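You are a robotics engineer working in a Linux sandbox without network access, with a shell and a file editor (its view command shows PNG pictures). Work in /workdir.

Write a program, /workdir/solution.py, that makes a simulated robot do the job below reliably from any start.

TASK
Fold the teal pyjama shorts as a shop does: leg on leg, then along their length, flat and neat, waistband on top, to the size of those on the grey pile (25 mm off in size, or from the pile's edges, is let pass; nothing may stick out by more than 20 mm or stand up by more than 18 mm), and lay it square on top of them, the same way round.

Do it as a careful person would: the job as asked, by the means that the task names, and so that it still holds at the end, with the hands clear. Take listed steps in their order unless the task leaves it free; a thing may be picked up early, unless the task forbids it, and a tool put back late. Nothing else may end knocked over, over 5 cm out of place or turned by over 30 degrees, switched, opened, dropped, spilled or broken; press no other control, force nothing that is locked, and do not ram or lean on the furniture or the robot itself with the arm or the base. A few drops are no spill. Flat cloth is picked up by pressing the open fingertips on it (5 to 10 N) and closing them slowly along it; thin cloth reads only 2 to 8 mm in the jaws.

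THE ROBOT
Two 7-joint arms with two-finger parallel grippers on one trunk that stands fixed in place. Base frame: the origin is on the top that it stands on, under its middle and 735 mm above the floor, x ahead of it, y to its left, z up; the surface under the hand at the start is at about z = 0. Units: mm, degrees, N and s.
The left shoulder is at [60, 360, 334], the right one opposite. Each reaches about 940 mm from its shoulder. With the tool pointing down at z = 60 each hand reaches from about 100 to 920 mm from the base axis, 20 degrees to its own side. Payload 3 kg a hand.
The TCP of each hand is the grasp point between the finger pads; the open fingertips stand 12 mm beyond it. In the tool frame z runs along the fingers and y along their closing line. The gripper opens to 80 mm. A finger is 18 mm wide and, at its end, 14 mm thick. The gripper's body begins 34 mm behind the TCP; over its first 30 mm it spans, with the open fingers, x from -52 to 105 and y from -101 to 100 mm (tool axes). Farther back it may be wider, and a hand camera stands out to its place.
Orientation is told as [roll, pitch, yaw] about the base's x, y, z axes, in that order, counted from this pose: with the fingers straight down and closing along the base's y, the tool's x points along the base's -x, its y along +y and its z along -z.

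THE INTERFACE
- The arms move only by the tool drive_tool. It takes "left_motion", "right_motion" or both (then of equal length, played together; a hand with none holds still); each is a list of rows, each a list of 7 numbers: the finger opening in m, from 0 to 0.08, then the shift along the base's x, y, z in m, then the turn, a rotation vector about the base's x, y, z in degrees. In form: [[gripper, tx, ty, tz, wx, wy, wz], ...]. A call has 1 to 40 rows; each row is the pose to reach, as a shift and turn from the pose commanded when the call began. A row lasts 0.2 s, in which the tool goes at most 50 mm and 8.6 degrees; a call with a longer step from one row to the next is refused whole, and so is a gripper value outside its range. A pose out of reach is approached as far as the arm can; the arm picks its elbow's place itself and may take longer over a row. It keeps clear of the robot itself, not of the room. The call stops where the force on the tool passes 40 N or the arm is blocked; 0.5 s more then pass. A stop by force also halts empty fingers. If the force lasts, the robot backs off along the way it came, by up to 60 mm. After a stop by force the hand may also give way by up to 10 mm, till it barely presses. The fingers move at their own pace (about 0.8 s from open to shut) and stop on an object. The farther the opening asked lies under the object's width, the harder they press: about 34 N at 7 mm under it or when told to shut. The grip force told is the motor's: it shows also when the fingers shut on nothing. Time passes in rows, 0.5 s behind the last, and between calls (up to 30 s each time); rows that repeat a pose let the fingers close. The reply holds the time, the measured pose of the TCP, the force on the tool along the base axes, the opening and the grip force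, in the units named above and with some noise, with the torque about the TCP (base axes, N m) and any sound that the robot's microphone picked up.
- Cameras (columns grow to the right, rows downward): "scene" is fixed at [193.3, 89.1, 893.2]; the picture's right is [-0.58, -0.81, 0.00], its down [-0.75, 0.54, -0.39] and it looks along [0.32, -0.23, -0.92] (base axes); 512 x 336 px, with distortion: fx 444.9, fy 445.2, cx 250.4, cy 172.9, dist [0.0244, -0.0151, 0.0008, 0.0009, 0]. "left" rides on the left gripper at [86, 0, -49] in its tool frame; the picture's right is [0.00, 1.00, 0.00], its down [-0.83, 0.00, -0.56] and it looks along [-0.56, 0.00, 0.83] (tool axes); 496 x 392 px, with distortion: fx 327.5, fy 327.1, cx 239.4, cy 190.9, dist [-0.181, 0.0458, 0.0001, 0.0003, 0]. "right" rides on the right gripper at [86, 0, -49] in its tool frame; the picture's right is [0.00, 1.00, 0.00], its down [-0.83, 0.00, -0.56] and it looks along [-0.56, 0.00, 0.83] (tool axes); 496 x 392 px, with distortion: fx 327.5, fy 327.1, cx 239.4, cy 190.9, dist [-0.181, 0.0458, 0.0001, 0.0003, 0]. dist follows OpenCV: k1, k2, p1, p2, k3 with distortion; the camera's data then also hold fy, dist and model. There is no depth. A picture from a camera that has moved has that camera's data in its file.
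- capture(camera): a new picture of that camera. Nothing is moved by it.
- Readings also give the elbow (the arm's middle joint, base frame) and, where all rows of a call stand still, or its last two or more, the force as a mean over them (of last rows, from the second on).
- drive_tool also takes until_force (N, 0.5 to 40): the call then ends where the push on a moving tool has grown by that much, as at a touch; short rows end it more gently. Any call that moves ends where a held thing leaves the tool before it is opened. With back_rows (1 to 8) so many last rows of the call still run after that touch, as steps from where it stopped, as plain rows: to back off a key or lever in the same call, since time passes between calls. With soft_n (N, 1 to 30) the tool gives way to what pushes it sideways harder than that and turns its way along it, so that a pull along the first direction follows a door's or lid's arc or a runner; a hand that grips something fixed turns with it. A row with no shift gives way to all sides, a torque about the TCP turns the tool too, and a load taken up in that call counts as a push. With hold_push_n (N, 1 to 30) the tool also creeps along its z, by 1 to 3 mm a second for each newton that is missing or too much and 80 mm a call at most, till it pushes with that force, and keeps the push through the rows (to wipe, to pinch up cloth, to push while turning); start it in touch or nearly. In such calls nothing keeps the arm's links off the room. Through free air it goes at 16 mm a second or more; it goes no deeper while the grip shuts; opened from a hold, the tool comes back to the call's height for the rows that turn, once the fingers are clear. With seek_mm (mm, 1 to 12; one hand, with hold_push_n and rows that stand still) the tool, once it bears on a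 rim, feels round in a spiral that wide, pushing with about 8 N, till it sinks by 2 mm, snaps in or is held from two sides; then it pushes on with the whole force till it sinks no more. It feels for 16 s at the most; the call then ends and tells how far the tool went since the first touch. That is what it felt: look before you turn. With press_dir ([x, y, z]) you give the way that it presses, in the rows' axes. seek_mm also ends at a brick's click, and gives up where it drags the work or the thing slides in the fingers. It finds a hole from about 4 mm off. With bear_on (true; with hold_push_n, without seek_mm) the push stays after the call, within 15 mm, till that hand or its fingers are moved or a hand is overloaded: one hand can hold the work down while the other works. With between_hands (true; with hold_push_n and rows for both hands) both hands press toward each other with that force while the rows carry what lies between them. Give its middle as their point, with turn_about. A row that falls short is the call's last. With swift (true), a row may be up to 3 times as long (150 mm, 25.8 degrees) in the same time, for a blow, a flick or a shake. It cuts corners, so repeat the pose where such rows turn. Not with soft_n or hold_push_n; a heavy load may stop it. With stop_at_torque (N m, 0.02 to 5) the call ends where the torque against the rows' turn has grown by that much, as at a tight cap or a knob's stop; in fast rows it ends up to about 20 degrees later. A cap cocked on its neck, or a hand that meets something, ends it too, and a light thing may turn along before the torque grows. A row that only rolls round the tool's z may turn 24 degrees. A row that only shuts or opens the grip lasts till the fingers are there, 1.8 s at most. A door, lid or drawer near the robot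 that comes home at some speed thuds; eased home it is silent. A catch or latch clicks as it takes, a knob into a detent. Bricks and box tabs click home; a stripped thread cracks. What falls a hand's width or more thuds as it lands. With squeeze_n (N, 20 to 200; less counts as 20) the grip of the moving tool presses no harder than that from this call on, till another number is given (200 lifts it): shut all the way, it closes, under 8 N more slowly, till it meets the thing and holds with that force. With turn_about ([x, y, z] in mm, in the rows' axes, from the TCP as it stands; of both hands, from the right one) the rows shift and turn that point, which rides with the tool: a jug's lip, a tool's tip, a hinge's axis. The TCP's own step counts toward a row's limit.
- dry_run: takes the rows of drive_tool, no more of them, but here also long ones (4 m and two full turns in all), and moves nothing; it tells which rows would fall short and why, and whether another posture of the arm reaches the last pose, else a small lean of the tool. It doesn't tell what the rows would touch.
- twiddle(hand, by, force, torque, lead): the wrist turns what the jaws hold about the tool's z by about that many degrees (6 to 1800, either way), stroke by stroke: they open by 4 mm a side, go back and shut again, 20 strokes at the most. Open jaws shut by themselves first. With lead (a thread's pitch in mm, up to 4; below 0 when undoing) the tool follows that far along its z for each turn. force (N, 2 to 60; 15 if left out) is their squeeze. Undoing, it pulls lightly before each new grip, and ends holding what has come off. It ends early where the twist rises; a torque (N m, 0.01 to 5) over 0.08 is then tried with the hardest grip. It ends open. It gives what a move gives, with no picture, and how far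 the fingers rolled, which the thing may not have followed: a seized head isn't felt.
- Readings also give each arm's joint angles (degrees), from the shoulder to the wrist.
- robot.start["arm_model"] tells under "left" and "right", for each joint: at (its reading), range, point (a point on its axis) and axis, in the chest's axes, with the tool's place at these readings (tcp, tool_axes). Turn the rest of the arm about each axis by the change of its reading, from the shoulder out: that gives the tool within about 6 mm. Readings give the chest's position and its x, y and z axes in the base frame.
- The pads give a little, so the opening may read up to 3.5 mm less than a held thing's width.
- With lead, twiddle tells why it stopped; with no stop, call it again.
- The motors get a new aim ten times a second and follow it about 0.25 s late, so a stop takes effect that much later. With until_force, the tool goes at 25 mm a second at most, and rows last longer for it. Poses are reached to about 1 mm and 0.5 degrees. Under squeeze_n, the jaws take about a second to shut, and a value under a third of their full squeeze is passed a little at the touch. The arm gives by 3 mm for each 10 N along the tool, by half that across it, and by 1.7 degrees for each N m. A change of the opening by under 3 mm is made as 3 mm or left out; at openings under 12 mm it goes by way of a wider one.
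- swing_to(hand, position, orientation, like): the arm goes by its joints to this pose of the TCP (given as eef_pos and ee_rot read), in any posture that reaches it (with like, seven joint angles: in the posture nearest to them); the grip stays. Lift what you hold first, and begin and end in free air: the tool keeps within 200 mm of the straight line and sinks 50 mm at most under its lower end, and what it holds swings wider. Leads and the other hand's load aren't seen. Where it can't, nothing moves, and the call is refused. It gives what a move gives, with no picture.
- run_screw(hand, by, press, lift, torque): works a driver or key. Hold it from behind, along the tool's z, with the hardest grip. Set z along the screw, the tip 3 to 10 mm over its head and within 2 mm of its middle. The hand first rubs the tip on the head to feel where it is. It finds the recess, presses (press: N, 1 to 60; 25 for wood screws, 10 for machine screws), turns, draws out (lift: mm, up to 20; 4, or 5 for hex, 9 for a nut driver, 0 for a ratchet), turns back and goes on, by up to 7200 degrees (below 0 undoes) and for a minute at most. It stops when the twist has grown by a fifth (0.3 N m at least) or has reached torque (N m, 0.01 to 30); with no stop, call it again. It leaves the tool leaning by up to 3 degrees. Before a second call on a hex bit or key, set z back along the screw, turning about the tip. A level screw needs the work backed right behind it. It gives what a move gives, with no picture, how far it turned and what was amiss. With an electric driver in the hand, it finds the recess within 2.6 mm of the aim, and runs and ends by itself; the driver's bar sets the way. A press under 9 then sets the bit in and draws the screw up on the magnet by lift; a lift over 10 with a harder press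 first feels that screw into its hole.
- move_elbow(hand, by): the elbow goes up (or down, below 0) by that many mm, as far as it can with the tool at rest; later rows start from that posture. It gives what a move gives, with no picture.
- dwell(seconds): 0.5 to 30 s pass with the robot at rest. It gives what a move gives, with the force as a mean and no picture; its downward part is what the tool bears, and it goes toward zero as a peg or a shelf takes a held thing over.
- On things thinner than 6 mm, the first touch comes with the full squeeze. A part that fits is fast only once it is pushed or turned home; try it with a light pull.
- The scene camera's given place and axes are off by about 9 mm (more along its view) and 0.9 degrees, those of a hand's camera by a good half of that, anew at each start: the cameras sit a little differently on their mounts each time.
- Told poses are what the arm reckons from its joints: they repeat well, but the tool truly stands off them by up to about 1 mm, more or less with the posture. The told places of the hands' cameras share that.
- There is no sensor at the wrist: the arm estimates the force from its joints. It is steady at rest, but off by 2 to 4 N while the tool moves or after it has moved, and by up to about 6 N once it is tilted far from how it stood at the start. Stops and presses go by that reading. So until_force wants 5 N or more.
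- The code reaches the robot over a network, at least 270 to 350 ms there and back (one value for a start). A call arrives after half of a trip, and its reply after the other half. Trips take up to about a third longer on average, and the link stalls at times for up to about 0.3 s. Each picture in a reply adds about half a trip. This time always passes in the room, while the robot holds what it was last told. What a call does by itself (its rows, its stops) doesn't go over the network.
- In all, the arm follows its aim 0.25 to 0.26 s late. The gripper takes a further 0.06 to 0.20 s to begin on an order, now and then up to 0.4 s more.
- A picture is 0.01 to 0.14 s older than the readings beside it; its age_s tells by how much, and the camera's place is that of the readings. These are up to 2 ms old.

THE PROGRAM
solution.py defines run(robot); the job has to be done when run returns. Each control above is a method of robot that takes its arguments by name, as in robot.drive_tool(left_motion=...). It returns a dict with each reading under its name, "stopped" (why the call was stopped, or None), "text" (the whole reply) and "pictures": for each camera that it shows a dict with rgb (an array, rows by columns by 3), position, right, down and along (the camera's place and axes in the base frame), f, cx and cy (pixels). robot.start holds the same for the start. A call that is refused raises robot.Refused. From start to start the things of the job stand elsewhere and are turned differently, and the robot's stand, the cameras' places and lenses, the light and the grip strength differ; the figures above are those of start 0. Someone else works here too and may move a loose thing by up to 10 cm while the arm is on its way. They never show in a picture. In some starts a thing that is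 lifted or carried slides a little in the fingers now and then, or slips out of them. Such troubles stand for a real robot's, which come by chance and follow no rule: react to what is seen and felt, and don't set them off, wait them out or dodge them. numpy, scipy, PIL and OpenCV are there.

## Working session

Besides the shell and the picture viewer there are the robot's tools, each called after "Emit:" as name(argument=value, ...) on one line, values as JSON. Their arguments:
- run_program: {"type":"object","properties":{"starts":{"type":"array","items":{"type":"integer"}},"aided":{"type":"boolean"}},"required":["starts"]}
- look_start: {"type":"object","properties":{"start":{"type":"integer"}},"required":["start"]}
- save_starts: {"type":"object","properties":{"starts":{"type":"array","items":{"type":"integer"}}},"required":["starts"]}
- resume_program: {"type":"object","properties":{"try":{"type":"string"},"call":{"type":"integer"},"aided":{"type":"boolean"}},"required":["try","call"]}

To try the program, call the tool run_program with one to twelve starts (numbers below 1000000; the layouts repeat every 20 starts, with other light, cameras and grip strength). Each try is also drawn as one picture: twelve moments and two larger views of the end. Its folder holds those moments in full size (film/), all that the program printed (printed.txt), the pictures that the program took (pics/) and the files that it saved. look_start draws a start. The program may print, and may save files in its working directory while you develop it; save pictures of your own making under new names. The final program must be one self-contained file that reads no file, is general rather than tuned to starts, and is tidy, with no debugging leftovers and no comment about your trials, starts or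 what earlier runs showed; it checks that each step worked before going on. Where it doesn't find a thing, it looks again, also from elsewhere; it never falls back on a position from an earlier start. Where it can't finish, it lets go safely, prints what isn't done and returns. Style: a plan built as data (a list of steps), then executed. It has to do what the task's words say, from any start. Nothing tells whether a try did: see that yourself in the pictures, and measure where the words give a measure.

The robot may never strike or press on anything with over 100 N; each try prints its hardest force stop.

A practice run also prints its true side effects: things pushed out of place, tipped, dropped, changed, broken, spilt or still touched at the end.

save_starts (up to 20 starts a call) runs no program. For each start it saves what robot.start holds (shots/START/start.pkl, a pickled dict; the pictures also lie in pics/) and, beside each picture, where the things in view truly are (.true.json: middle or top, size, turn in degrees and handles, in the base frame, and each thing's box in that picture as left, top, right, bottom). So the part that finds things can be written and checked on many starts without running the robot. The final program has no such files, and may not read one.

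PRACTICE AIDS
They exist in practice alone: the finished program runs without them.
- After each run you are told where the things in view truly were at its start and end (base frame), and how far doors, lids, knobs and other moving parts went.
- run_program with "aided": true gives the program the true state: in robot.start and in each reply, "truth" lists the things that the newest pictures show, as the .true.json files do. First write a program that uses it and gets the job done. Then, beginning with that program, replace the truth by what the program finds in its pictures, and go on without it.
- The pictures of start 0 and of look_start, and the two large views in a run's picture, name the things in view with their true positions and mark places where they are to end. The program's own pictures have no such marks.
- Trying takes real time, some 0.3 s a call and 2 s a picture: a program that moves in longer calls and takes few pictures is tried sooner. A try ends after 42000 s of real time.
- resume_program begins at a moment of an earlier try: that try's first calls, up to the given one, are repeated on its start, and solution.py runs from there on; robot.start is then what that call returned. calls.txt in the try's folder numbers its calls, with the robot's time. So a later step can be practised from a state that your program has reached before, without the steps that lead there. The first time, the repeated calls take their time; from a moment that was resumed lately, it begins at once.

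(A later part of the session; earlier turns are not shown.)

View /workdir/pics/m.png

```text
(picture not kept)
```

```bash
cd /workdir && ls && cat src/a_motion.py && cat src/c_job.py
```

```text
base.py
both.sh
build.py
crop.py
drag.py
e1.py
e10.py
e2.py
e3.py
e4.py
e5.py
e6.py
e7.py
e8.py
e9.py
elb.py
fin.py
final.sh
hm.py
k3.py
k4.py
kin.py
kin2.py
last.sh
ld.py
lg.sh
lib0.py
mock.py
mock.txt
mont.py
outs.sh
pics
pt.py
runs
sel.py
seq.py
shots
side.sh
so.py
solution.py
src
st.py
start0
top.py
two.sh
v1.py
v2.py
vs.py
"""Fold the teal shorts leg on leg, then across, and lay them on the grey pile.

Lengths are in mm and angles in degrees, in the base frame. On a garment, u runs
from the waistband along the legs and v runs to the left.
"""
import re
from collections import namedtuple
from contextlib import suppress
from itertools import permutations, product

import cv2
import numpy as np
from scipy.ndimage import map_coordinates
from scipy.optimize import least_squares
from scipy.spatial import cKDTree
from scipy.spatial.transform import Rotation
from scipy.stats import theilslopes

HANDS = ("left", "right")
SIDE = {"left": 1, "right": -1}
UP = np.array([0.0, 0.0, 1.0])

TIP = 12.0              # fingertips beyond the TCP
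FINGER_THICK = 14.0
FINGER_WIDE = 18.0
OPEN = 80.0
CAMERA = np.array([-86.0, 0.0, 49.0])   # hand camera from the TCP, hand unturned
SHOULDER = (60.0, 360.0)
ELBOW_OUT = 430.0
ROW_SHIFT = 48.0
ROW_TURN = 7.5
MAX_ROWS = 40
OUT_OF_REACH = "a pose is out of reach"

Pose = namedtuple("Pose", "tip rot grip")   # the point between the fingertips, turn, opening


class Failed(Exception):
    """A step did not come out as it should."""


class Moved(Failed):
    """The shorts are not where they were last seen."""


# ---------------------------------------------------------------- geometry

def turn(roll=0.0, pitch=0.0, yaw=0.0):
    return Rotation.from_euler("xyz", [roll, pitch, yaw], degrees=True)


def blend(a, b, t):
    swing = (b.rot * a.rot.inv()).as_rotvec()
    return Pose(a.tip + (b.tip - a.tip) * t, Rotation.from_rotvec(swing * t) * a.rot,
                a.grip + (b.grip - a.grip) * t)


def rows_between(a, b, shift, degrees):
    return max(np.linalg.norm(b.tip - a.tip) / shift, np.degrees((b.rot * a.rot.inv()).magnitude()) / degrees)


def shifted(pose, by):
    return pose._replace(tip=pose.tip + by)


def lowest(pose):
    """Height of the fingers' lowest corner."""
    return pose.tip[2] - np.abs(pose.rot.as_matrix()[2, :2]) @ [FINGER_WIDE / 2, FINGER_THICK + pose.grip / 2]


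def resting(pose, z):
    return shifted(pose, (z - lowest(pose)) * UP)


def camera_pose(place, yaw, pitch=24):
    """The pose that has the hand's camera at `place`, looking down unless pitched otherwise."""
    rot = turn(0, pitch, yaw)
    return Pose(place - rot.apply(CAMERA + TIP * UP), rot, OPEN)


class Frame(namedtuple("Frame", "origin yaw")):
    """Axes u, v lying on the table."""

    def way(self, u, v, z=0.0):
        return turn(yaw=self.yaw).apply([u, v, z])

    def point(self, u, v, z=0.0):
        return np.r_[self.origin, 0.0] + self.way(u, v, z)

    def at(self, u, v, yaw=0.0):
        return Frame(self.point(u, v)[:2], self.yaw + yaw)

    def local(self, xy):
        return (np.asarray(xy)[..., :2] - self.origin) @ turn(yaw=self.yaw).as_matrix()[:2, :2]


# ---------------------------------------------------------------- the arms

class Arms:
    """Moves the hands through absolute poses and keeps the newest readings."""

    def __init__(self, robot):
        self.robot = robot
        self.now = robot.start
        self.grip = {h: min(OPEN, self.width(h)) for h in HANDS}

    def width(self, hand):
        return self.now[hand + "_width"]

    def pose(self, hand):
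        rot = turn(*self.now[hand + "_ee_rot"])
        return Pose(self.now[hand + "_eef_pos"] - rot.apply(TIP * UP), rot, self.grip[hand])

    def rows(self, hand, poses):
        tcp, back = np.array(self.now[hand + "_eef_pos"]), self.pose(hand).rot.inv()
        return [np.r_[np.clip(p.grip, 0, OPEN) / 1000, (p.tip + p.rot.apply(TIP * UP) - tcp) / 1000,
                      (p.rot * back).as_rotvec(degrees=True)].tolist() for p in poses]

    def reaches(self, **paths):
        reply = self.robot.dry_run(**{h + "_motion": self.rows(h, p) for h, p in paths.items()})
        return "fall short" not in reply["text"]

    def play(self, paths, **options):
        """One row for each pose. Returns what cut the move short, or None.

        Cloth that settles in the jaws also ends a call; the move then goes on, and the steps check their grip."""
        while all(paths.values()):
            lead = int(max(rows_between(self.pose(h), p[0], ROW_SHIFT, ROW_TURN + 1) for h, p in paths.items()))
            paths = {h: [blend(self.pose(h), p[0], k / (lead + 1)) for k in range(1, lead + 1)] + p for h, p in paths.items()}
            self.now = self.robot.drive_tool(**{h + "_motion": self.rows(h, p[:MAX_ROWS]) for h, p in paths.items()}, **options)
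            stop = self.now["stopped"] or ""
            row = re.search(r"row (\d+)", stop)
            done = max(1, int(row.group(1))) if row else MAX_ROWS
            self.grip.update({h: p[:done][-1].grip for h, p in paths.items()})
            if stop and "left the tool" not in stop:
                return stop
            if "out of reach" in self.now["text"]:
                return OUT_OF_REACH
            paths = {h: p[done:] for h, p in paths.items()}
        return None

    def move(self, pace=40.0, ease=False, **ways):
        """Take the hands through their waypoints together, at about `pace` mm a row."""
        ways = {h: [self.pose(h)] + ([w] if isinstance(w, Pose) else list(w)) for h, w in ways.items()}
        cost = np.max([[max(rows_between(a, b, pace, ROW_TURN), abs(b.grip - a.grip) / pace, 1e-3)
                        for a, b in zip(w, w[1:])] for w in ways.values()], axis=0)
        marks = np.r_[0, np.cumsum(cost)]
        ramp = np.arange(1, 7) / 7 if ease else []
        steps = np.r_[ramp, np.ones(max(1, int(np.ceil(marks[-1])) - len(ramp))), ramp[::-1]]
        places = np.interp(np.cumsum(steps) / steps.sum() * marks[-1], marks, np.arange(len(marks)))
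        legs = np.minimum(places.astype(int), len(cost) - 1)
        trouble = self.play({h: [blend(w[i], w[i + 1], s - i) for i, s in zip(legs, places)]
                             for h, w in ways.items()})
        if trouble and any(np.linalg.norm(self.pose(h).tip - w[-1].tip) > 6 for h, w in ways.items()):
            raise Failed(trouble)

    def travel(self, hand, pose):
        """Take a free hand to a pose in free air, by a swing if its posture doesn't lead there."""
        trouble = self.play({hand: [pose]}) if self.reaches(**{hand: [pose]}) else OUT_OF_REACH
        if trouble == OUT_OF_REACH:
            self.swing(hand, pose)
            trouble = self.play({hand: [pose]})
        if trouble:
            raise Failed(trouble)

    def swing(self, hand, pose):
        angles = pose.rot.as_euler("xyz", degrees=True)
        bearing = np.degrees(np.arctan2(SHOULDER[1] - SIDE[hand] * pose.tip[1], pose.tip[0] - SHOULDER[0]))
        like = np.array([bearing, 10, 0, 115, 0, 55, bearing + SIDE[hand] * angles[2]])
        self.now = self.robot.swing_to(hand=hand, position=(pose.tip + pose.rot.apply(TIP * UP)).tolist(),
                                       orientation=angles.tolist(), like=like.tolist())

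    def feel(self, hand, reach):
        """Lower a hand slowly, by `reach` at most, and give the height of what it meets."""
        pose = self.pose(hand)
        if not self.play({hand: [shifted(pose, -down * UP) for down in np.arange(1.0, reach)]}, until_force=7):
            raise Failed(f"the {hand} hand finds nothing under it")
        return lowest(self.pose(hand)._replace(grip=self.width(hand)))

    def finish_closing(self, hand):
        """Shut the fingers, bearing down less each time that a force stop halts them."""
        for up in (0.0, 0.5, 1.5):
            if self.grip[hand] > 0:
                self.move(pace=4, **{hand: shifted(self.pose(hand), up * UP)._replace(grip=0)})

    def raise_elbows(self):
        """Bring back an elbow that has drifted out to the side, where it could meet the room."""
        for hand in HANDS:
            if self.now[hand + "_elbow"][1] * SIDE[hand] > ELBOW_OUT:
                self.now = self.robot.move_elbow(hand=hand, by=150)


# ---------------------------------------------------------------- the job

TRIES = 3
OFF_LIMIT = 25.0        # the task's limits: size and edges, sticking out, standing up
OUT_LIMIT = 20.0
UP_LIMIT = 18.0

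WORKPLACE = Frame(np.array([450.0, -70.0]), 0.0)    # the search for the shorts begins before the robot
SURVEY = [(-110, 220, 470, -20), (0, 270, 500, 65), (150, 220, 470, 150)]   # u, v, z, yaw of either camera
PILE_SEARCH = [(490, 490), (400, 620), (620, 400), (450, 250)]
CLOTH_Z = 11.0          # rough height of the spread cloth, till the hand has felt it
PILE_Z = 30.0           # likewise for the pile
LEG_THICK = 2.8         # one leg, as a fingertip feels it
FOLDED_THICK = 16.0     # folded shorts lying loose

HELD = 1.2              # the jaws read more than this with cloth in them
HOVER = 70.0
SNUG=9;RO=78;RP=6;RL=38
BRUSH = 11.0            # height of fingertips that turn a standing edge over
PAT = 7.5               # height of fingertips that crease the folded shorts
RIDGE_BACK = 16.0       # the left and the right pinch lie this far short of the folded length:
CENTRE_BACK = 33.0      # they draw cloth in from the legs
CORNER_SHIFT = {"left": (-10, -22), "right": (-6, -21)}     # makes the upper leg follow the gathered lower one
WIPE = [(0, 5), (1, 10), (5, 12), (11, 12), (17, 11), (22, 8), (26, 4), (29, 0), (31, -3)]  # v, z: tips a freed edge over
LAY_INSET = (32.0, 42.0)        # the right fingertips from the pile's far right corner
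LAY_HEIGHT = 21.0
LAY_LEAN = (38.0, -25.0)        # roll and pitch that lengthen the right hand's reach and keep the long fold straight
REPINCH_SLACK = (13.0, 6.0)     # how much farther the cloth spreads from a hand that has gathered it twice
DRAW_WAY = np.array([0.72, 0.69])


class Bite(namedtuple("Bite", "edge side depth gap rise")):
    """A pinch at a cloth's edge. The inner finger stays `depth` inside it, `rise` over the support;
    the outer one starts `gap` outside, toward `side` of v, and skims the support as it closes."""

    def pose(self, shut, z):
        grip = (self.depth + self.gap) * (1 - shut)
        tilt = np.degrees(np.arcsin(self.rise / (FINGER_THICK + max(grip, 10))))
        pose = Pose(self.edge.point(0, -self.side * (self.depth - max(grip, 5) / 2)),
                    turn(-self.side * tilt, 0, self.edge.yaw), max(grip, 5))
        return resting(pose, z)._replace(grip=grip)


class Job:
    """What is known of the shorts and the pile, and the steps that work on them."""

    def __init__(self, robot):
        self.robot = robot
        self.arms = Arms(robot)
        self.mounts = {h: np.zeros(6) for h in HANDS}
        self.board_z, self.pile_z = CLOTH_Z - LEG_THICK, PILE_Z
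        self.shorts = self.pile = None      # their frames
        self.length = None                  # of the spread shorts
        self.size = np.zeros(2)             # of the pile
        self.spread = self.seen = None      # outlines in the shorts' frame: at first, and as last seen
        self.shape = self.folded = None     # outlines in the pile's frame: its own, and that of the shorts on it
        self.fold_line = None               # u of the second fold
        self.span = None                    # between the hands on the fold line
        self.slack = np.zeros(2)
        self.rest = None                    # the last stretch onto the pile, which the left hand draws alone
        self.just_seen = False

    # ------------------------------------------------------------ looking

    def view(self, hand):
        return View(self.robot.capture(camera=hand)["pictures"][hand], self.mounts[hand])

    def look_down(self, hand, place, yaw):
        self.arms.travel(hand, camera_pose(place, yaw))
        self.arms.raise_elbows()
        return [self.view(hand)]

    def see_whole(self, what, finder, views, z):
        """The outline that `finder` picks out, with more views from over it for as long as it is cut off."""
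        patch = finder(views, z)
        for step, yaw in (((-15, -60), 0), ((60, 60), -90), ((-80, 0), -45)):
            if patch.whole:
                break
            middle = patch.outline.mean(axis=0) if patch.found else views[-1].told_place[:2]
            views = views + self.look_down("left", np.r_[middle + step, 540], yaw)
            patch = finder(views, z)
        if not patch.whole:
            raise Failed(f"{what} can't be seen whole")
        return patch.outline

    def see_shorts(self):
        frame = self.shorts
        views = self.look_down("right", frame.point(self.length / 2, -260, 480), 65)
        views += self.look_down("left", frame.point(self.length / 2, 170, 560), -90)
        return self.see_whole("the shorts", teal_patch, views, self.board_z + 7)

    def see_folded(self):
        views = self.look_down("left", self.pile.point(*self.size / 2, 560), 0)
        self.folded = self.pile.local(self.see_whole("the folded shorts", teal_patch, views, self.pile_z + 10))
        return self.folded.min(axis=0), self.folded.max(axis=0) - self.size

    def sight_peak(self, view):
        """The line of sight over the highest place of the folded shorts, as points across them."""
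        border = view.teal_border()
        if not len(border):
            raise Failed("the folded shorts can't be seen from the side")
        place, rays = view.camera()[0], view.rays(border)
        rays /= (rays @ self.pile.way(0, 1))[:, None]
        distances = np.linspace(30, self.size[1] - 40, 8) - self.pile.local(place)[1]
        return place + distances[:, None] * rays[np.argmax(rays[:, 2])]

    def see_peak(self):
        """How far the folded shorts stand up, and where. Of two level views the lower reading counts,
        since something teal far behind them may join their outline in one."""
        pile, top = self.pile, self.pile_z + FOLDED_THICK
        poses = [camera_pose(pile.point(self.size[0] / 2 + u, -290, top + UP_LIMIT), pile.yaw + 88, pitch=-36)
                 for u in (-40, 40)]
        self.arms.travel("right", shifted(poses[0], 90 * UP))
        sights = []
        for pose in poses:
            self.arms.play({"right": [pose]})
            sights.append(self.sight_peak(self.view("right")))
        self.arms.move(right=shifted(poses[0], 130 * UP))
        sight = min(sights, key=lambda points: points[:, 2].mean())
        return sight[:, 2].mean() - top, np.clip(pile.local(sight), 12, self.size - 12)

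    def both_legs_up(self):
        """With both legs lifted, the left camera sees bare board well inside the side seam's old place."""
        view = self.view("left")
        border = biggest_outline(tealness(view.rgb) < BARE)
        bare = self.shorts.local(view.unproject(border[view.clear(border)], self.board_z))
< truncated lines 368-470 >
...p=16), self.board_z + 10)
        wipe = [shifted(loose, frame.way(0, v, z)) for v, z in WIPE]
        return [over[:2], over[2:9], over[9:], [blend(end, loose, t) for t in (0.25, 0.5, 0.75, 1)],
                wipe, [shifted(wipe[-1], z * UP) for z in (10, 22, 36, 50)]]

    def put_back(self, poses):
        """After a slip: return the cloth to where it was pinched, so that the step can begin anew."""
        self.arms.move(pace=20, **{h: [shifted(p, 40 * UP), shifted(p, 8 * UP)] for h, p in poses.items()})
        self.arms.move(pace=8, **{h: shifted(p, 14 * UP)._replace(grip=30) for h, p in poses.items()})
        raise Moved("the cloth keeps slipping out of the fingers")

    def bar(self, frame, u, v, z, lean, laid=0.0):
        """Poses of both hands with the fold line stretched between them; `laid` runs to 1 as it comes down."""
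        return {"right": Pose(frame.point(u, v, z), turn(*lean, frame.yaw), 0),
                "left": Pose(frame.point(u + 10 * laid, v + self.span, z - 10 * (1 - laid)),
                             turn(0, 30 * laid, frame.yaw) * turn(yaw=-90), 0)}

    def hang_z(self):
        """At this height of the hands, the hanging waistband passes over the pile."""
        return self.pile_z + self.fold_line + 18

    def can_carry(self, bars):
        return self.arms.reaches(**{h: [b[h] for b in bars] for h in HANDS})

    def carry(self, bars, pace):
        self.arms.move(pace=pace, ease=True, **{h: [b[h] for b in bars] for h in HANDS})
        if not self.holds(*HANDS):
            raise Failed("the shorts have slipped out of a hand")

    def pat(self, spots, yaw):
        """Press spots of the folded shorts straight down; a stroke would drag the top layers along."""
        arms, pile = self.arms, self.pile
        for spot in spots:
            path = [Pose(pile.point(*spot, self.pile_z + z), turn(yaw=pile.yaw + yaw), 36)
                    for z in (50, 50, PAT + 10, PAT + 2, PAT, PAT, 50)]
            if arms.reaches(left=path) and arms.play({"left": path}):
                arms.play({"left": path[-1:]})

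    # ------------------------------------------------------------ the steps

    def find_shorts(self):
        views, middle = [], WORKPLACE
        for _ in range(TRIES):
            for u, v, z, yaw in SURVEY:
                self.arms.move(**{h: camera_pose(middle.point(u, SIDE[h] * v, z), -SIDE[h] * yaw) for h in HANDS})
                views += [self.view(h) for h in HANDS]
            calibrate(views, list(self.mounts.values()), CLOTH_Z)
            patch = teal_patch(views, CLOTH_Z)
            if patch.whole:
                break
            step = np.clip(middle.local(patch.outline.mean(axis=0)), -50, 50) if patch.found else (0, 100)
            middle = middle.at(*step)
        else:
            raise Failed("the teal shorts can't be seen whole")
        self.shorts, misfit = mirror_frame(patch.outline)
        if misfit > 12:
            raise Failed("the teal shorts don't lie spread out")
        self.spread = self.seen = self.shorts.local(patch.outline)
        self.length = self.spread[:, 0].max()

    def find_pile(self):
        last_seen = [] if self.pile is None else [self.pile.point(*self.size / 2)[:2]]
        views = []
        for place in last_seen + PILE_SEARCH:
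            views += self.look_down("left", np.r_[place, 560], -90)
            if grey_patch(views, self.pile_z).found:
                break
        for yaw in (-45, 0, -70, -20):
            outline = self.see_whole("the grey pile", grey_patch, views, self.pile_z - 2)
            self.pile = folded_frame(outline)
            self.shape = self.pile.local(outline)
            before, self.size = self.size, self.shape.max(axis=0)
            if np.abs(self.size - before).max() < 6 and abs(self.size[1] - self.spread[:, 1].max()) < 40:
                return
            views = self.look_down("left", self.pile.point(*self.size / 2, 560), yaw)
        raise Failed("no two looks at the pile agree on the size of folded shorts")

    def feel_pile(self):
        above = Pose(self.pile.point(*self.size / 2, self.pile_z + 120), turn(yaw=self.pile.yaw - 90), 30)
        self.arms.travel("left", above)
        self.arms.move(pace=25, left=resting(above, self.pile_z + 14))
        self.pile_z = self.arms.feel("left", 38)
        self.arms.move(left=above)

    def raise_ridge(self):
        """A pinch from above takes only the upper leg, unless the lower one stands up under it."""
        arms = self.arms
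        self.fold_line = self.size[0] - RIDGE_BACK
        pose = self.ridge_pose(12, RO)
        self.hover(right=self.hem_bite().pose(0, 0), left=pose)
        for _ in range(TRIES):
            self.board_z = self.nip(pose, RP) - LEG_THICK
            low = arms.pose("left")
            arms.move(pace=12, left=[shifted(low, RL * UP), shifted(low, (6+RL/6) * UP)])
            held = self.holds("left")
            arms.move(pace=8, left=shifted(low, (10+RL/6) * UP)._replace(grip=24))
            arms.move(pace=25, left=shifted(low, 85 * UP)._replace(grip=24))
            if held:
                return
            arms.move(left=resting(pose, self.board_z + HOVER))
        raise Failed("the fingers don't gather the cloth")

    def fold_legs(self):
        arms, frame = self.arms, self.shorts
        arms.travel("right", Pose(frame.point(self.length - 80, -280, 330), turn(yaw=60), OPEN))
        arms.travel("left", Pose(frame.point(140, -60, 260), turn(yaw=frame.yaw - 90), OPEN))
        bites = {"left": self.waist_bite(), "right": self.hem_bite()}
        arms.move(left=arms.pose("left")._replace(rot=bites["left"].pose(0, 0).rot))
        arms.move(**{h: b.pose(0, self.board_z + HOVER) for h, b in bites.items()})
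        self.check_unmoved(*HANDS)
        self.scoop(**bites)
        pinched = {h: arms.pose(h) for h in HANDS}
        for roll, pitch in product((-30, -20, -10, 0), (-32, -20)):
            left, right = self.arc("left", bites["left"].edge, roll, 0), self.arc("right", bites["right"].edge, 10, pitch)
            if arms.reaches(left=sum(left, [])[::2], right=sum(right, [])[::2]):
                break
        for stretch, paths in enumerate(zip(left, right)):
            arms.play(dict(zip(HANDS, paths)))
            if stretch < 2 and not self.holds(*HANDS):
                self.put_back(pinched)
        arms.move(right=Pose(frame.point(self.length - 100, -150, 330), turn(), OPEN))
        arms.play({"left": [shifted(arms.pose("left"), frame.way(30, -75, 75))]})

    def smooth_seam(self):
        """The right hand holds the legs down while the left one brushes the upper side seam out flat."""
        arms, frame = self.arms, self.shorts
        above = resting(self.ridge_pose(0, OPEN), 180)
        arms.travel("left", above)
        for u in (self.fold_line, self.length - 45):
            hold = resting(Pose(frame.point(u, 70), turn(0, -12, frame.yaw + 90), 40), self.board_z + 120)
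            arms.travel("right", hold)
            arms.move(pace=25, right=resting(hold, self.board_z + 8))
            arms.play({"right": [arms.pose("right")] * 5}, hold_push_n=12, press_dir=[0, 0, -1], bear_on=True)
            seam = edge_at(self.spread, u, 1)
            stroke = ((-120, HOVER), (-110, BRUSH), (-90, BRUSH), (20, BRUSH), (30, HOVER))
            arms.move(pace=25, left=[above._replace(tip=frame.point(u, seam + v, self.board_z + z)) for v, z in stroke])
            arms.move(right=hold)

    def check_half(self):
        self.seen = self.shorts.local(self.see_shorts())
        off = np.ptp(self.seen, axis=0) - np.ptp(self.spread, axis=0) * [1, 0.5]
        if np.abs(off).max() > 60 or not 0.42 < area(self.seen) / area(self.spread) < 0.6:
            raise Failed("the legs don't lie on each other")

    def take_fold_line(self):
        arms, frame = self.arms, self.shorts
        station = self.size[0] - CENTRE_BACK
        bite = Bite(frame.at(station, edge_at(self.seen, station, -1)), -1, 34, 12, 6.0)
        pose = self.ridge_pose(17, 60)
        self.hover(left=pose, right=bite.pose(0, 0))
        self.scoop(right=bite)
        for _ in range(TRIES):
            self.nip(pose, 8)
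            pinched = {h: arms.pose(h) for h in HANDS}
            u, v = frame.local(pinched["right"].tip)
            self.span = frame.local(pinched["left"].tip)[1] - v + 3
            arms.move(pace=15, **self.bar(frame, u, v, self.board_z + 110, (8, 0)))
            if self.holds(*HANDS) and self.both_legs_up():
                return
            self.slack = np.array(REPINCH_SLACK)
            if not self.holds("right"):
                self.put_back(pinched)
            arms.move(pace=16, left=resting(pose._replace(grip=0), self.board_z + 30), right=shifted(pinched["right"], 30 * UP))
            arms.move(pace=15, left=resting(pose, self.board_z + 30))
        raise Failed("the left hand doesn't get both legs")

    def lift(self):
        """Lifted by the fold line, the shorts fold themselves: the waist on the near side, the legs on the far one."""
        frame, top = self.shorts, self.hang_z()
        u, v = frame.local(self.arms.pose("right").tip)
        self.carry([self.bar(frame, u, v, top - 90, (10, 0)), self.bar(frame, u, v + 20, top, (35, -5))], pace=25)
        self.arms.raise_elbows()

    def lay(self):
        """Trail the hanging halves onto the pile, as far as the right hand reaches."""
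        pile, top, low = self.pile, self.hang_z(), self.pile_z + LAY_HEIGHT
        far, v = (self.size[0] - LAY_INSET[0], LAY_INSET[1]) - self.slack
        for short in range(32, 160, 8):
            if self.can_carry([self.bar(pile.at(*(8 - short) * DRAW_WAY), far, v, low, LAY_LEAN, 1)]):
                break
        else:
            raise Failed("the pile is out of reach")
        self.rest, frame = pile.way(*short * DRAW_WAY), pile.at(*-short * DRAW_WAY)
        for near in np.arange(-26 - self.slack[0], 100, 10):
            if self.can_carry([self.bar(frame, u, v, z, LAY_LEAN)
                               for u, z in ((120, top), (near - 6, top), (near - 6, top - 40))]):
                break
        self.carry([self.bar(frame, near + 70, v - 60, top, LAY_LEAN), self.bar(frame, near, v, top, LAY_LEAN)], pace=22)
        self.robot.dwell(seconds=1.0)
        bars = []
        for t in np.linspace(0, 1, 9):
            ahead, down = (0.65 * t + 0.35 * bow for bow in (np.sin(t * np.pi / 2), 1 - np.cos(t * np.pi / 2)))
            z = np.interp(down, [0, 1], [top - 40, low])
            bars.append(self.bar(frame, near + (far - near) * ahead, v, z, LAY_LEAN, down))
        self.carry(bars, pace=22)

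    def draw_home(self):
        arms, pile = self.arms, self.pile
        pose = arms.pose("right")._replace(grip=36)
        arms.move(pace=12, right=shifted(pose, pile.way(0, -12, 4)))
        arms.move(pace=18, right=shifted(pose, pile.way(0, -65, 42)))
        low = shifted(arms.pose("left"), -5 * UP)
        arms.move(pace=10, left=[low, shifted(low, self.rest)])
        pose = arms.pose("left")._replace(grip=24)
        arms.move(pace=8, left=shifted(pose, 6 * UP))
        arms.move(pace=12, left=shifted(pose, pile.way(45, 0, 6)))
        arms.play({"left": [shifted(arms.pose("left"), 150 * UP)],
                   "right": [Pose(pile.point(140, -380, 250), turn(yaw=40), OPEN)]})

    def check_laid(self):
        if np.abs(self.see_folded()).max() > 3 * OFF_LIMIT:
            raise Failed("the shorts haven't come down folded on the pile")

    def pat_edges(self):
        """Crease the cross fold, the long fold and the side seams of both halves."""
        folded = self.folded
        near, far = folded[:, 0].min(), folded[:, 0].max()
        across = np.linspace(edge_at(folded, far - 35, 1) - 30, edge_at(folded, far - 35, -1) + 30, 8)
        for inset in (28, 10):
            self.pat([(edge_at(folded, v, 1, axis=0) - inset, v) for v in across], 0)
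        along = np.linspace(far - 40, edge_at(folded, across[-1], -1, axis=0) + 32, 7)
        self.pat([(u, edge_at(folded, u, -1) + 10) for u in along], -90)
        hem = edge_at(folded, folded[:, 1].max() - 25, -1, axis=0)
        self.pat([(u, edge_at(folded, u, 1) - 14) for u in np.linspace(hem + 32, far - 45, 4)], -90)
        shift = edge_at(folded, near + 30, 1) - edge_at(self.spread, 30, 1) - 14
        self.pat([(u, edge_at(self.spread, u - near, 1) + shift) for u in np.linspace(far - 60, near + 32, 4)], -90)

    def check_flat(self):
        for tries_left in reversed(range(TRIES)):
            self.rise(200)
            height, spots = self.see_peak()
            if height < UP_LIMIT - 6 or not tries_left:
                break
            self.pat(spots, 0)
        print(f"The highest place stands up by {height:.0f} mm.")
        if height > UP_LIMIT:
            raise Failed("part of the shorts still stands up")

    def check_square(self):
        low, high = self.see_folded()
        out = overhang(self.folded, self.shape)
        print("Off the pile's near, right, far and left edge: {:.0f}, {:.0f}, {:.0f}, {:.0f} mm.".format(*low, *high),
              "Off its length and width: {:.0f}, {:.0f} mm. Sticking out: {:.0f} mm.".format(*(high - low), out))
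        if np.abs([low, high, high - low]).max() > OFF_LIMIT or out > OUT_LIMIT:
            raise Failed("the shorts don't match the pile's edges")

    def perform(self, step):
        """Do a step; where the shorts have moved or slipped, find them anew and do it again."""
        for _ in range(TRIES - 1):
            try:
                return step.action(self)
            except Moved:
                self.find_again()
        return step.action(self)


Step = namedtuple("Step", "goal action")

PLAN = [
    Step("find the shorts", Job.find_shorts),
    Step("find the pile", Job.find_pile),
    Step("feel the pile's height", Job.feel_pile),
    Step("raise a ridge in the left leg", Job.raise_ridge),
    Step("fold leg on leg", Job.fold_legs),
    Step("smooth the side seam", Job.smooth_seam),
    Step("check the first fold", Job.check_half),
    Step("look at the pile again", Job.find_pile),
    Step("take the fold line by both ends", Job.take_fold_line),
    Step("fold the shorts along their length", Job.lift),
    Step("lay them on the pile, waistband on top", Job.lay),
    Step("draw them square and let go", Job.draw_home),
    Step("check that they lie on the pile", Job.check_laid),
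    Step("pat their edges down", Job.pat_edges),
    Step("make sure that they lie flat", Job.check_flat),
    Step("make sure that they lie square", Job.check_square),
]


def run(robot):
    job = Job(robot)
    for done, step in enumerate(PLAN):
        try:
            job.perform(step)
        except (Failed, robot.Refused) as trouble:
            print(f"Stopped: {trouble}. Not done: {'; '.join(s.goal for s in PLAN[done:])}.")
            with suppress(robot.Refused):
                job.let_go()
            return
    print("The shorts lie folded on the pile.")
```

```bash
cd /workdir && cat src/b_vision.py && cat src/x_exp.py src/dev.py build.py final.sh
```

```text
# ---------------------------------------------------------------- seeing

MAP_CORNER = np.array([60.0, -700.0])   # the table is mapped at 1 mm a cell from here
MAP_SIZE = (840, 1560)
CLEAR_SLOPE = 0.21                      # lower in a hand's picture, its fingers are in the way
MOUNT_DOUBT = np.r_[[4.0] * 3, [np.radians(0.5)] * 3]
TEAL = 0.10                             # tealness over this is surely the shorts,
BARE = 0.03                             # and under this surely not
GLARE = 243                             # brighter than this, wood loses its colour


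def tealness(rgb):
    return (rgb[..., 1] - rgb[..., 0]) / (rgb[..., 1] + rgb[..., 0] + 10)


def blueness(rgb):
    return (rgb[..., 2] - rgb[..., 0]) / (rgb[..., 2] + rgb[..., 0] + 10)


def biggest_outline(mask):
    """Border cells (column, row) of the mask's largest patch, thin links cut."""
    mask = cv2.morphologyEx(mask.astype(np.uint8), cv2.MORPH_OPEN, np.ones((5, 5), np.uint8))
    borders = cv2.findContours(mask, cv2.RETR_EXTERNAL, cv2.CHAIN_APPROX_NONE)[0]
    return max(borders, key=cv2.contourArea)[:, 0] if borders else np.zeros((0, 2), np.int32)


def area(outline):
    return cv2.contourArea(outline.astype(np.float32)) if len(outline) else 0.0


def overhang(outline, under):
    """How far an outline reaches beyond another one."""
    under = under.astype(np.float32)
    return max(-cv2.pointPolygonTest(under, point, True) for point in outline[::3].tolist())


class View:
    """A hand camera's picture. `mount` is that camera's shift and turn off its told place."""

    def __init__(self, picture, mount):
        self.rgb = cv2.GaussianBlur(picture["rgb"].astype(np.float32), (0, 0), 0.8)
        self.mount = mount
        self.told_place = np.array(picture["position"], float)
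        self.told_axes = np.array([picture["right"], picture["down"], picture["along"]], float)
        self.focal = np.array([picture["f"], picture.get("fy", picture["f"])])
        self.middle = np.array([picture["cx"], picture["cy"]])
        self.dist = np.array(picture.get("dist", np.zeros(5)), float)

    def camera(self):
        return (self.told_place + self.mount[:3] @ self.told_axes,
                Rotation.from_rotvec(self.mount[3:]).as_matrix() @ self.told_axes)

    def clear(self, pixels, margin=3):
        limit = [self.rgb.shape[1], self.middle[1] + CLEAR_SLOPE * self.focal[1]]
        return np.all((pixels > margin) & (pixels < np.subtract(limit, margin + 1)), axis=-1)

    def project(self, xy, z):
        place, axes = self.camera()
        ray = (xy - place[:2]) @ axes[:, :2].T + (z - place[2]) * axes[:, 2]
        x, y = (np.clip(ray[..., i] / np.maximum(ray[..., 2], 1), -1.5, 1.5) for i in (0, 1))
        k1, k2, p1, p2, k3 = self.dist
        r = x * x + y * y
        gain = 1 + r * (k1 + r * (k2 + r * k3)) + 2 * (p1 * y + p2 * x)
        return np.stack([x * gain + p2 * r, y * gain + p1 * r], axis=-1) * self.focal + self.middle

    def rays(self, pixels):
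        axes = self.camera()[1]
        flat = cv2.undistortPointsIter(((pixels - self.middle) / self.focal)[:, None], np.eye(3), self.dist,
                                       None, None, (cv2.TERM_CRITERIA_COUNT, 15, 0))[:, 0]
        return flat @ axes[:2] + axes[2]

    def unproject(self, pixels, z):
        place, rays = self.camera()[0], self.rays(pixels)
        return place[:2] + rays[:, :2] * (z - place[2]) / rays[:, 2:]

    def teal_border(self):
        return biggest_outline(tealness(self.rgb) > TEAL)


def calibrate(views, mounts, z):
    """Adjust the mounts so that all views agree on the outline of the teal cloth at height z."""
    edges, fields = {}, {}
    for view in views:
        border = view.teal_border()
        if view.clear(border).sum() > 100:
            inside = cv2.fillPoly(np.zeros(view.rgb.shape[:2], np.uint8), [border], 1)
            inner, outer = (cv2.distanceTransform(m, cv2.DIST_L2, cv2.DIST_MASK_PRECISE) for m in (inside, 1 - inside))
            edges[view] = border[view.clear(border)][::3]
            fields[view] = cv2.GaussianBlur(outer - inner + inside, (0, 0), 1.0).astype(float)
    pairs = [(a, b, b.clear(b.project(a.unproject(edges[a], z), z), margin=20)) for a, b in permutations(edges, 2)]

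    def misfit(values):
        for mount, value in zip(mounts, values.reshape(-1, 6)):
            mount[:] = value * MOUNT_DOUBT
        points = {view: view.unproject(edge, z) for view, edge in edges.items()}
        gaps = [map_coordinates(fields[b], b.project(points[a][shared], z).T[::-1], order=1, mode="nearest")
                for a, b, shared in pairs]
        return np.concatenate([3 * values] + [gap / (1 + gap ** 2) ** 0.25 for gap in gaps])

    misfit(least_squares(misfit, np.zeros(6 * len(mounts)), max_nfev=30).x)


def table_map(views, z):
    """The plane at height z from above, each cell mostly from the view that looks straightest at it."""
    cells = np.moveaxis(np.indices(MAP_SIZE), 0, -1) + MAP_CORNER
    total, weights = np.zeros(MAP_SIZE + (3,)), np.zeros(MAP_SIZE)
    for view in views:
        place, pixels = view.camera()[0], view.project(cells, z)
        weight = view.clear(pixels) / (1 + np.sum((cells - place[:2]) ** 2, axis=-1) / (place[2] - z) ** 2) ** 8
        total += weight[..., None] * cv2.remap(view.rgb, pixels.astype(np.float32), None, cv2.INTER_LINEAR)
        weights += weight
    return (total / np.maximum(weights, 1e-30)[..., None]).astype(np.float32), weights > 0


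class Patch:
    """The largest patch of a mask on the table map."""

    def __init__(self, mask, seen):
        border = biggest_outline(mask)
        self.outline = border[:, ::-1] + MAP_CORNER
        well_seen = cv2.erode(seen.astype(np.uint8), np.ones((9, 9), np.uint8))
        self.found = area(border) > 100 ** 2
        self.whole = self.found and bool(well_seen[border[:, 1], border[:, 0]].all())


def teal_patch(views, z):
    rgb, seen = table_map(views, z)
    return Patch(tealness(rgb) > TEAL, seen)


def grey_patch(views, z):
    """The lit top of the pile: the widest stretch of the coolest grey, which wood and floor lack."""
    rgb, seen = table_map(views, z)
    rgb = cv2.GaussianBlur(rgb, (0, 0), 1.0)
    blue, light = cv2.medianBlur(blueness(rgb), 5), rgb.mean(axis=-1)
    grey = seen & (np.abs(tealness(rgb)) < 0.08) & (np.abs(blue) < 0.2) & (rgb[..., 0] < GLARE)
    wide = cv2.erode(grey.astype(np.uint8), np.ones((121, 121), np.uint8), borderValue=0) > 0
    seed = np.unravel_index(np.argmax(np.where(wide, cv2.blur(blue, (121, 121)), -1)), MAP_SIZE)
    own_blue, own_light = (cv2.blur(layer, (121, 121))[seed] for layer in (blue, light))
    alike = grey & (blue > own_blue - 0.04) & (light > 0.68 * own_light) & (light < 1.3 * own_light) & wide.any()
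    core = cv2.erode(alike.astype(np.uint8), np.ones((7, 7), np.uint8))
    return Patch(cv2.dilate(core, np.ones((15, 15), np.uint8)), seen)   # colours bleed across the rim


def mirror_frame(outline):
    """Axes of the spread shorts: from the middle of the waist edge along their line of symmetry."""
    tree, middle = cKDTree(outline), outline.mean(axis=0)

    def misfit(values):
        frame = Frame(middle + [0, values[0]], values[1])
        mirrored = outline[::6] - 2 * frame.local(outline[::6])[:, 1:] * frame.way(0, 1)[:2]
        return tree.query(mirrored)[0]

    fit = min((least_squares(misfit, [1.0, yaw], loss="soft_l1") for yaw in (-20.0, 1.0, 20.0)), key=lambda f: f.cost)
    frame = Frame(middle + [0, fit.x[0]], fit.x[1])
    u = frame.local(outline)[:, 0]
    return frame.at(np.median(u[u < u.min() + 20]), 0), float(np.mean(fit.fun))


def follow(frame, known, outline):
    """The frame in which `outline` lies as the points `known` lay in `frame`."""
    tree, middle = cKDTree(known), known.mean(axis=0)

    def placed(values):
        turned = Frame(outline.mean(axis=0) + values[:2], frame.yaw + values[2])
        return turned.at(*-middle)

    return placed(least_squares(lambda values: tree.query(placed(values).local(outline[::6]))[0],
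                                np.ones(3), loss="soft_l1").x)


def edge_at(points, station, side, axis=1):
    """How far an outline reaches to the low (-1) or high (1) side of an axis, at a station on the other axis."""
    off = np.abs(points[:, 1 - axis] - station)
    return side * np.max(side * points[off < off.min() + 3, axis])


def folded_frame(outline):
    """Axes of folded shorts: from the corner where the waist edge meets the long fold."""
    frame = Frame(np.zeros(2), (cv2.minAreaRect(outline.astype(np.float32))[2] + 45) % 90 - 45)
    local = frame.local(outline)
    stations = local[:, 1].min() + 20 + np.arange(0, np.ptp(local[:, 1]) / 2, 4)
    slope = theilslopes([edge_at(local, v, -1, axis=0) for v in stations], stations)[0]
    frame = frame._replace(yaw=frame.yaw - np.degrees(np.arctan(slope)))
    return frame.at(*frame.local(outline).min(axis=0))

_rr=Job.raise_ridge
def slack(j):
    j.robot.capture(camera='left'); c=j.shorts.local(j.robot.truth['own_corners']); c0=j.shorts.local(tr(j.robot.start)['own_corners'])
    P('sl %.0f+%.0f/%.0f'%(c0[1,0]-c[1,0],c[2,0]-c0[2,0],j.robot.truth['top_z']))
def raise_ridge(j):
    if RL==0: j.fold_line=j.size[0]-RIDGE_BACK; j.board_z=7.2; return
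    _rr(j); slack(j)
PLAN[3]=Step('r',raise_ridge)
_b=Job.both_legs_up
def bl(j): o=_b(j); P('up' if o else 'DOWN'); return o
Job.both_legs_up=bl

_ss=Job.smooth_seam
def smooth_seam(j):
    j.arms.travel("left", resting(j.ridge_pose(0, OPEN), 180))
    j.look_down("left", j.shorts.point(j.length / 2, 200, 480), -90); P('o',I(j.shorts.local(j.robot.truth['own_corners'])[[0,3]])); _ss(j)
PLAN[5]=Step('s',smooth_seam)


# ---- dev harness
import pickle, sys, traceback
def tr(o):
    for t in o.get('truth') or []:
        if 'teal' in t['name']: return t
def I(a): return ' '.join(','.join('%.0f'%x for x in r) for r in np.atleast_2d(a))
class Spy:
    def __init__(s,r): s.r=r; s.start=r.start; s.Refused=r.Refused; s.log=open('log.txt','w'); s.truth=None; s.n=0; s.step=''; s.all=None
    def __getattr__(s,name):
        def f(**k):
            o=getattr(s.r,name)(**k)
            s.n+=1
            if name=='capture':
                s.truth=tr(o) or s.truth; s.all=o.get('truth')
                print(s.n,s.step,'cap',k['camera'],*((I(s.truth['own_corners']),'top',s.truth['top_z']) if tr(o) else ()),file=s.log)
            elif name=='dry_run': print('   dry',o['text'][:200].replace('\n',' '),file=s.log)
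            else:
                print(s.n,s.step,name,'t',o['clock'],(o['stopped'] or '')[:90],*['| %s %.0f %.0f %.1f r %.0f %.0f %.0f f %.0f %.0f %.0f w %.1f e %.0f'%(h[0],*o[h+'_eef_pos'],*o[h+'_ee_rot'],*o[h+'_contact_force'],o[h+'_width'],o[h+'_elbow'][1]) for h in HANDS],file=s.log)
                if o['stopped'] and 'until_force' not in k and not('held thing' in o['stopped'] and s.step[:4] in('fold','take','rais')): print('  STOP',s.n,s.step,o['stopped'][15:52],end='',file=OUT)
                if 'out of reach' in o['text'] and name!='move_elbow': i=o['text'].index('out of reach'); print('  REACH',s.n,s.step,o['text'][i-11:i]+o['text'][i+48:i+110].replace('\n',' '),file=OUT)
            s.log.flush(); OUT.flush()
            return o
        return f
def P(*a): print('',*a,end='',file=OUT)
def wrap(name,after):
    f=getattr(Job,name)
    def g(j,*a,**k):
        o=f(j,*a,**k); after(j,o); return o
    setattr(Job,name,g)
wrap('drift',lambda j,o:o>8 and P('hv%.0f'%o)); wrap('scoop',lambda j,o:P('sc',*[j.arms.width(h) for h in HANDS if j.holds(h)])); wrap('nip',lambda j,o:P('nip',j.arms.width('left')))
wrap('see_peak',lambda j,o:P('peak %.0f u%.0f/%.0f'%(o[0]+j.pile_z+16,o[1][0,0],j.robot.truth['top_z']))); wrap('find_again',lambda j,o:P('AGAIN'))
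def run(robot):
    global OUT
    OUT=open('out.txt','w')
    r=Spy(robot); j=Job(r)
    lay=min(LAYOUTS,key=lambda n:np.linalg.norm(np.subtract(LAYOUTS[n],tr(robot.start)['own_corners'][0] if tr(robot.start) else 0))) if STATE is None else STATE['lay']
    globals().update(VARY.get('all',{})); globals().update(VARY.get(lay,{})); print(VARY.get(lay,''),end='',file=OUT)
    if STATE: j.__dict__.update(STATE['job']); j.arms.grip=STATE['grip']
    if 'setup' in globals(): setup(j,lay)
    try:
      for k,st in enumerate(PLAN):
        if STATE and k<=STATE['k']: continue
        if k>LAST: break
        r.step=name=st.action.__name__
        try: j.perform(st)
        finally:
            pickle.dump(dict(k=k,lay=lay,n=r.n,grip=j.arms.grip,job={a:(('F',*b) if isinstance(b,Frame) else b) for a,b in j.__dict__.items() if a not in('robot','arms')}),open('state%d.pkl'%k,'wb'))
            t=r.truth
            if name=='take_fold_line': P('take',r.n,*[j.arms.width(h) for h in HANDS])
            if name=='draw_home': P('D%.0f'%np.linalg.norm(j.rest))
            if name=='check_half': P('half',r.n,I(j.shorts.local(t['own_corners'])),'a%.2f\n '%(area(j.seen)/area(j.spread)))
            if name=='check_square': P('c',I(j.pile.local(t['own_corners'])),'n',I(j.pile.local(t['neck'])))
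    except Exception as e: print(' EXC',r.step,r.n,repr(e),[f.lineno for f in traceback.extract_tb(e.__traceback__)],file=OUT); j.let_go()
    OUT.close()
import sys,pickle,base64
# usage: build.py "VARY dict" [last step] [state file]
s=''.join(open('src/'+f).read() for f in('a_motion.py','b_vision.py','c_job.py','x_exp.py','dev.py'))
from k3 import truth
L={n:truth(n)['teal pyjama shorts']['own_corners'][0] for n in range(20)}
s+='\nLAYOUTS=%r\nVARY=%s\nLAST=%s\nSTATE=None\n'%({n:[float(x) for x in v] for n,v in L.items()},sys.argv[1] if len(sys.argv)>1 else '{}',sys.argv[2] if len(sys.argv)>2 else 99)
if len(sys.argv)>3:
    s+='import base64\nSTATE=pickle.loads(base64.b64decode(%r))\nSTATE["job"]={a:(Frame(*b[1:]) if isinstance(b,tuple) and isinstance(b[0],str) else b) for a,b in STATE["job"].items()}\n'%base64.b64encode(open(sys.argv[3],'rb').read())
open('solution.py','w').write(s)
cd /workdir; cat src/a_motion.py src/b_vision.py src/c_job.py > solution.py
```

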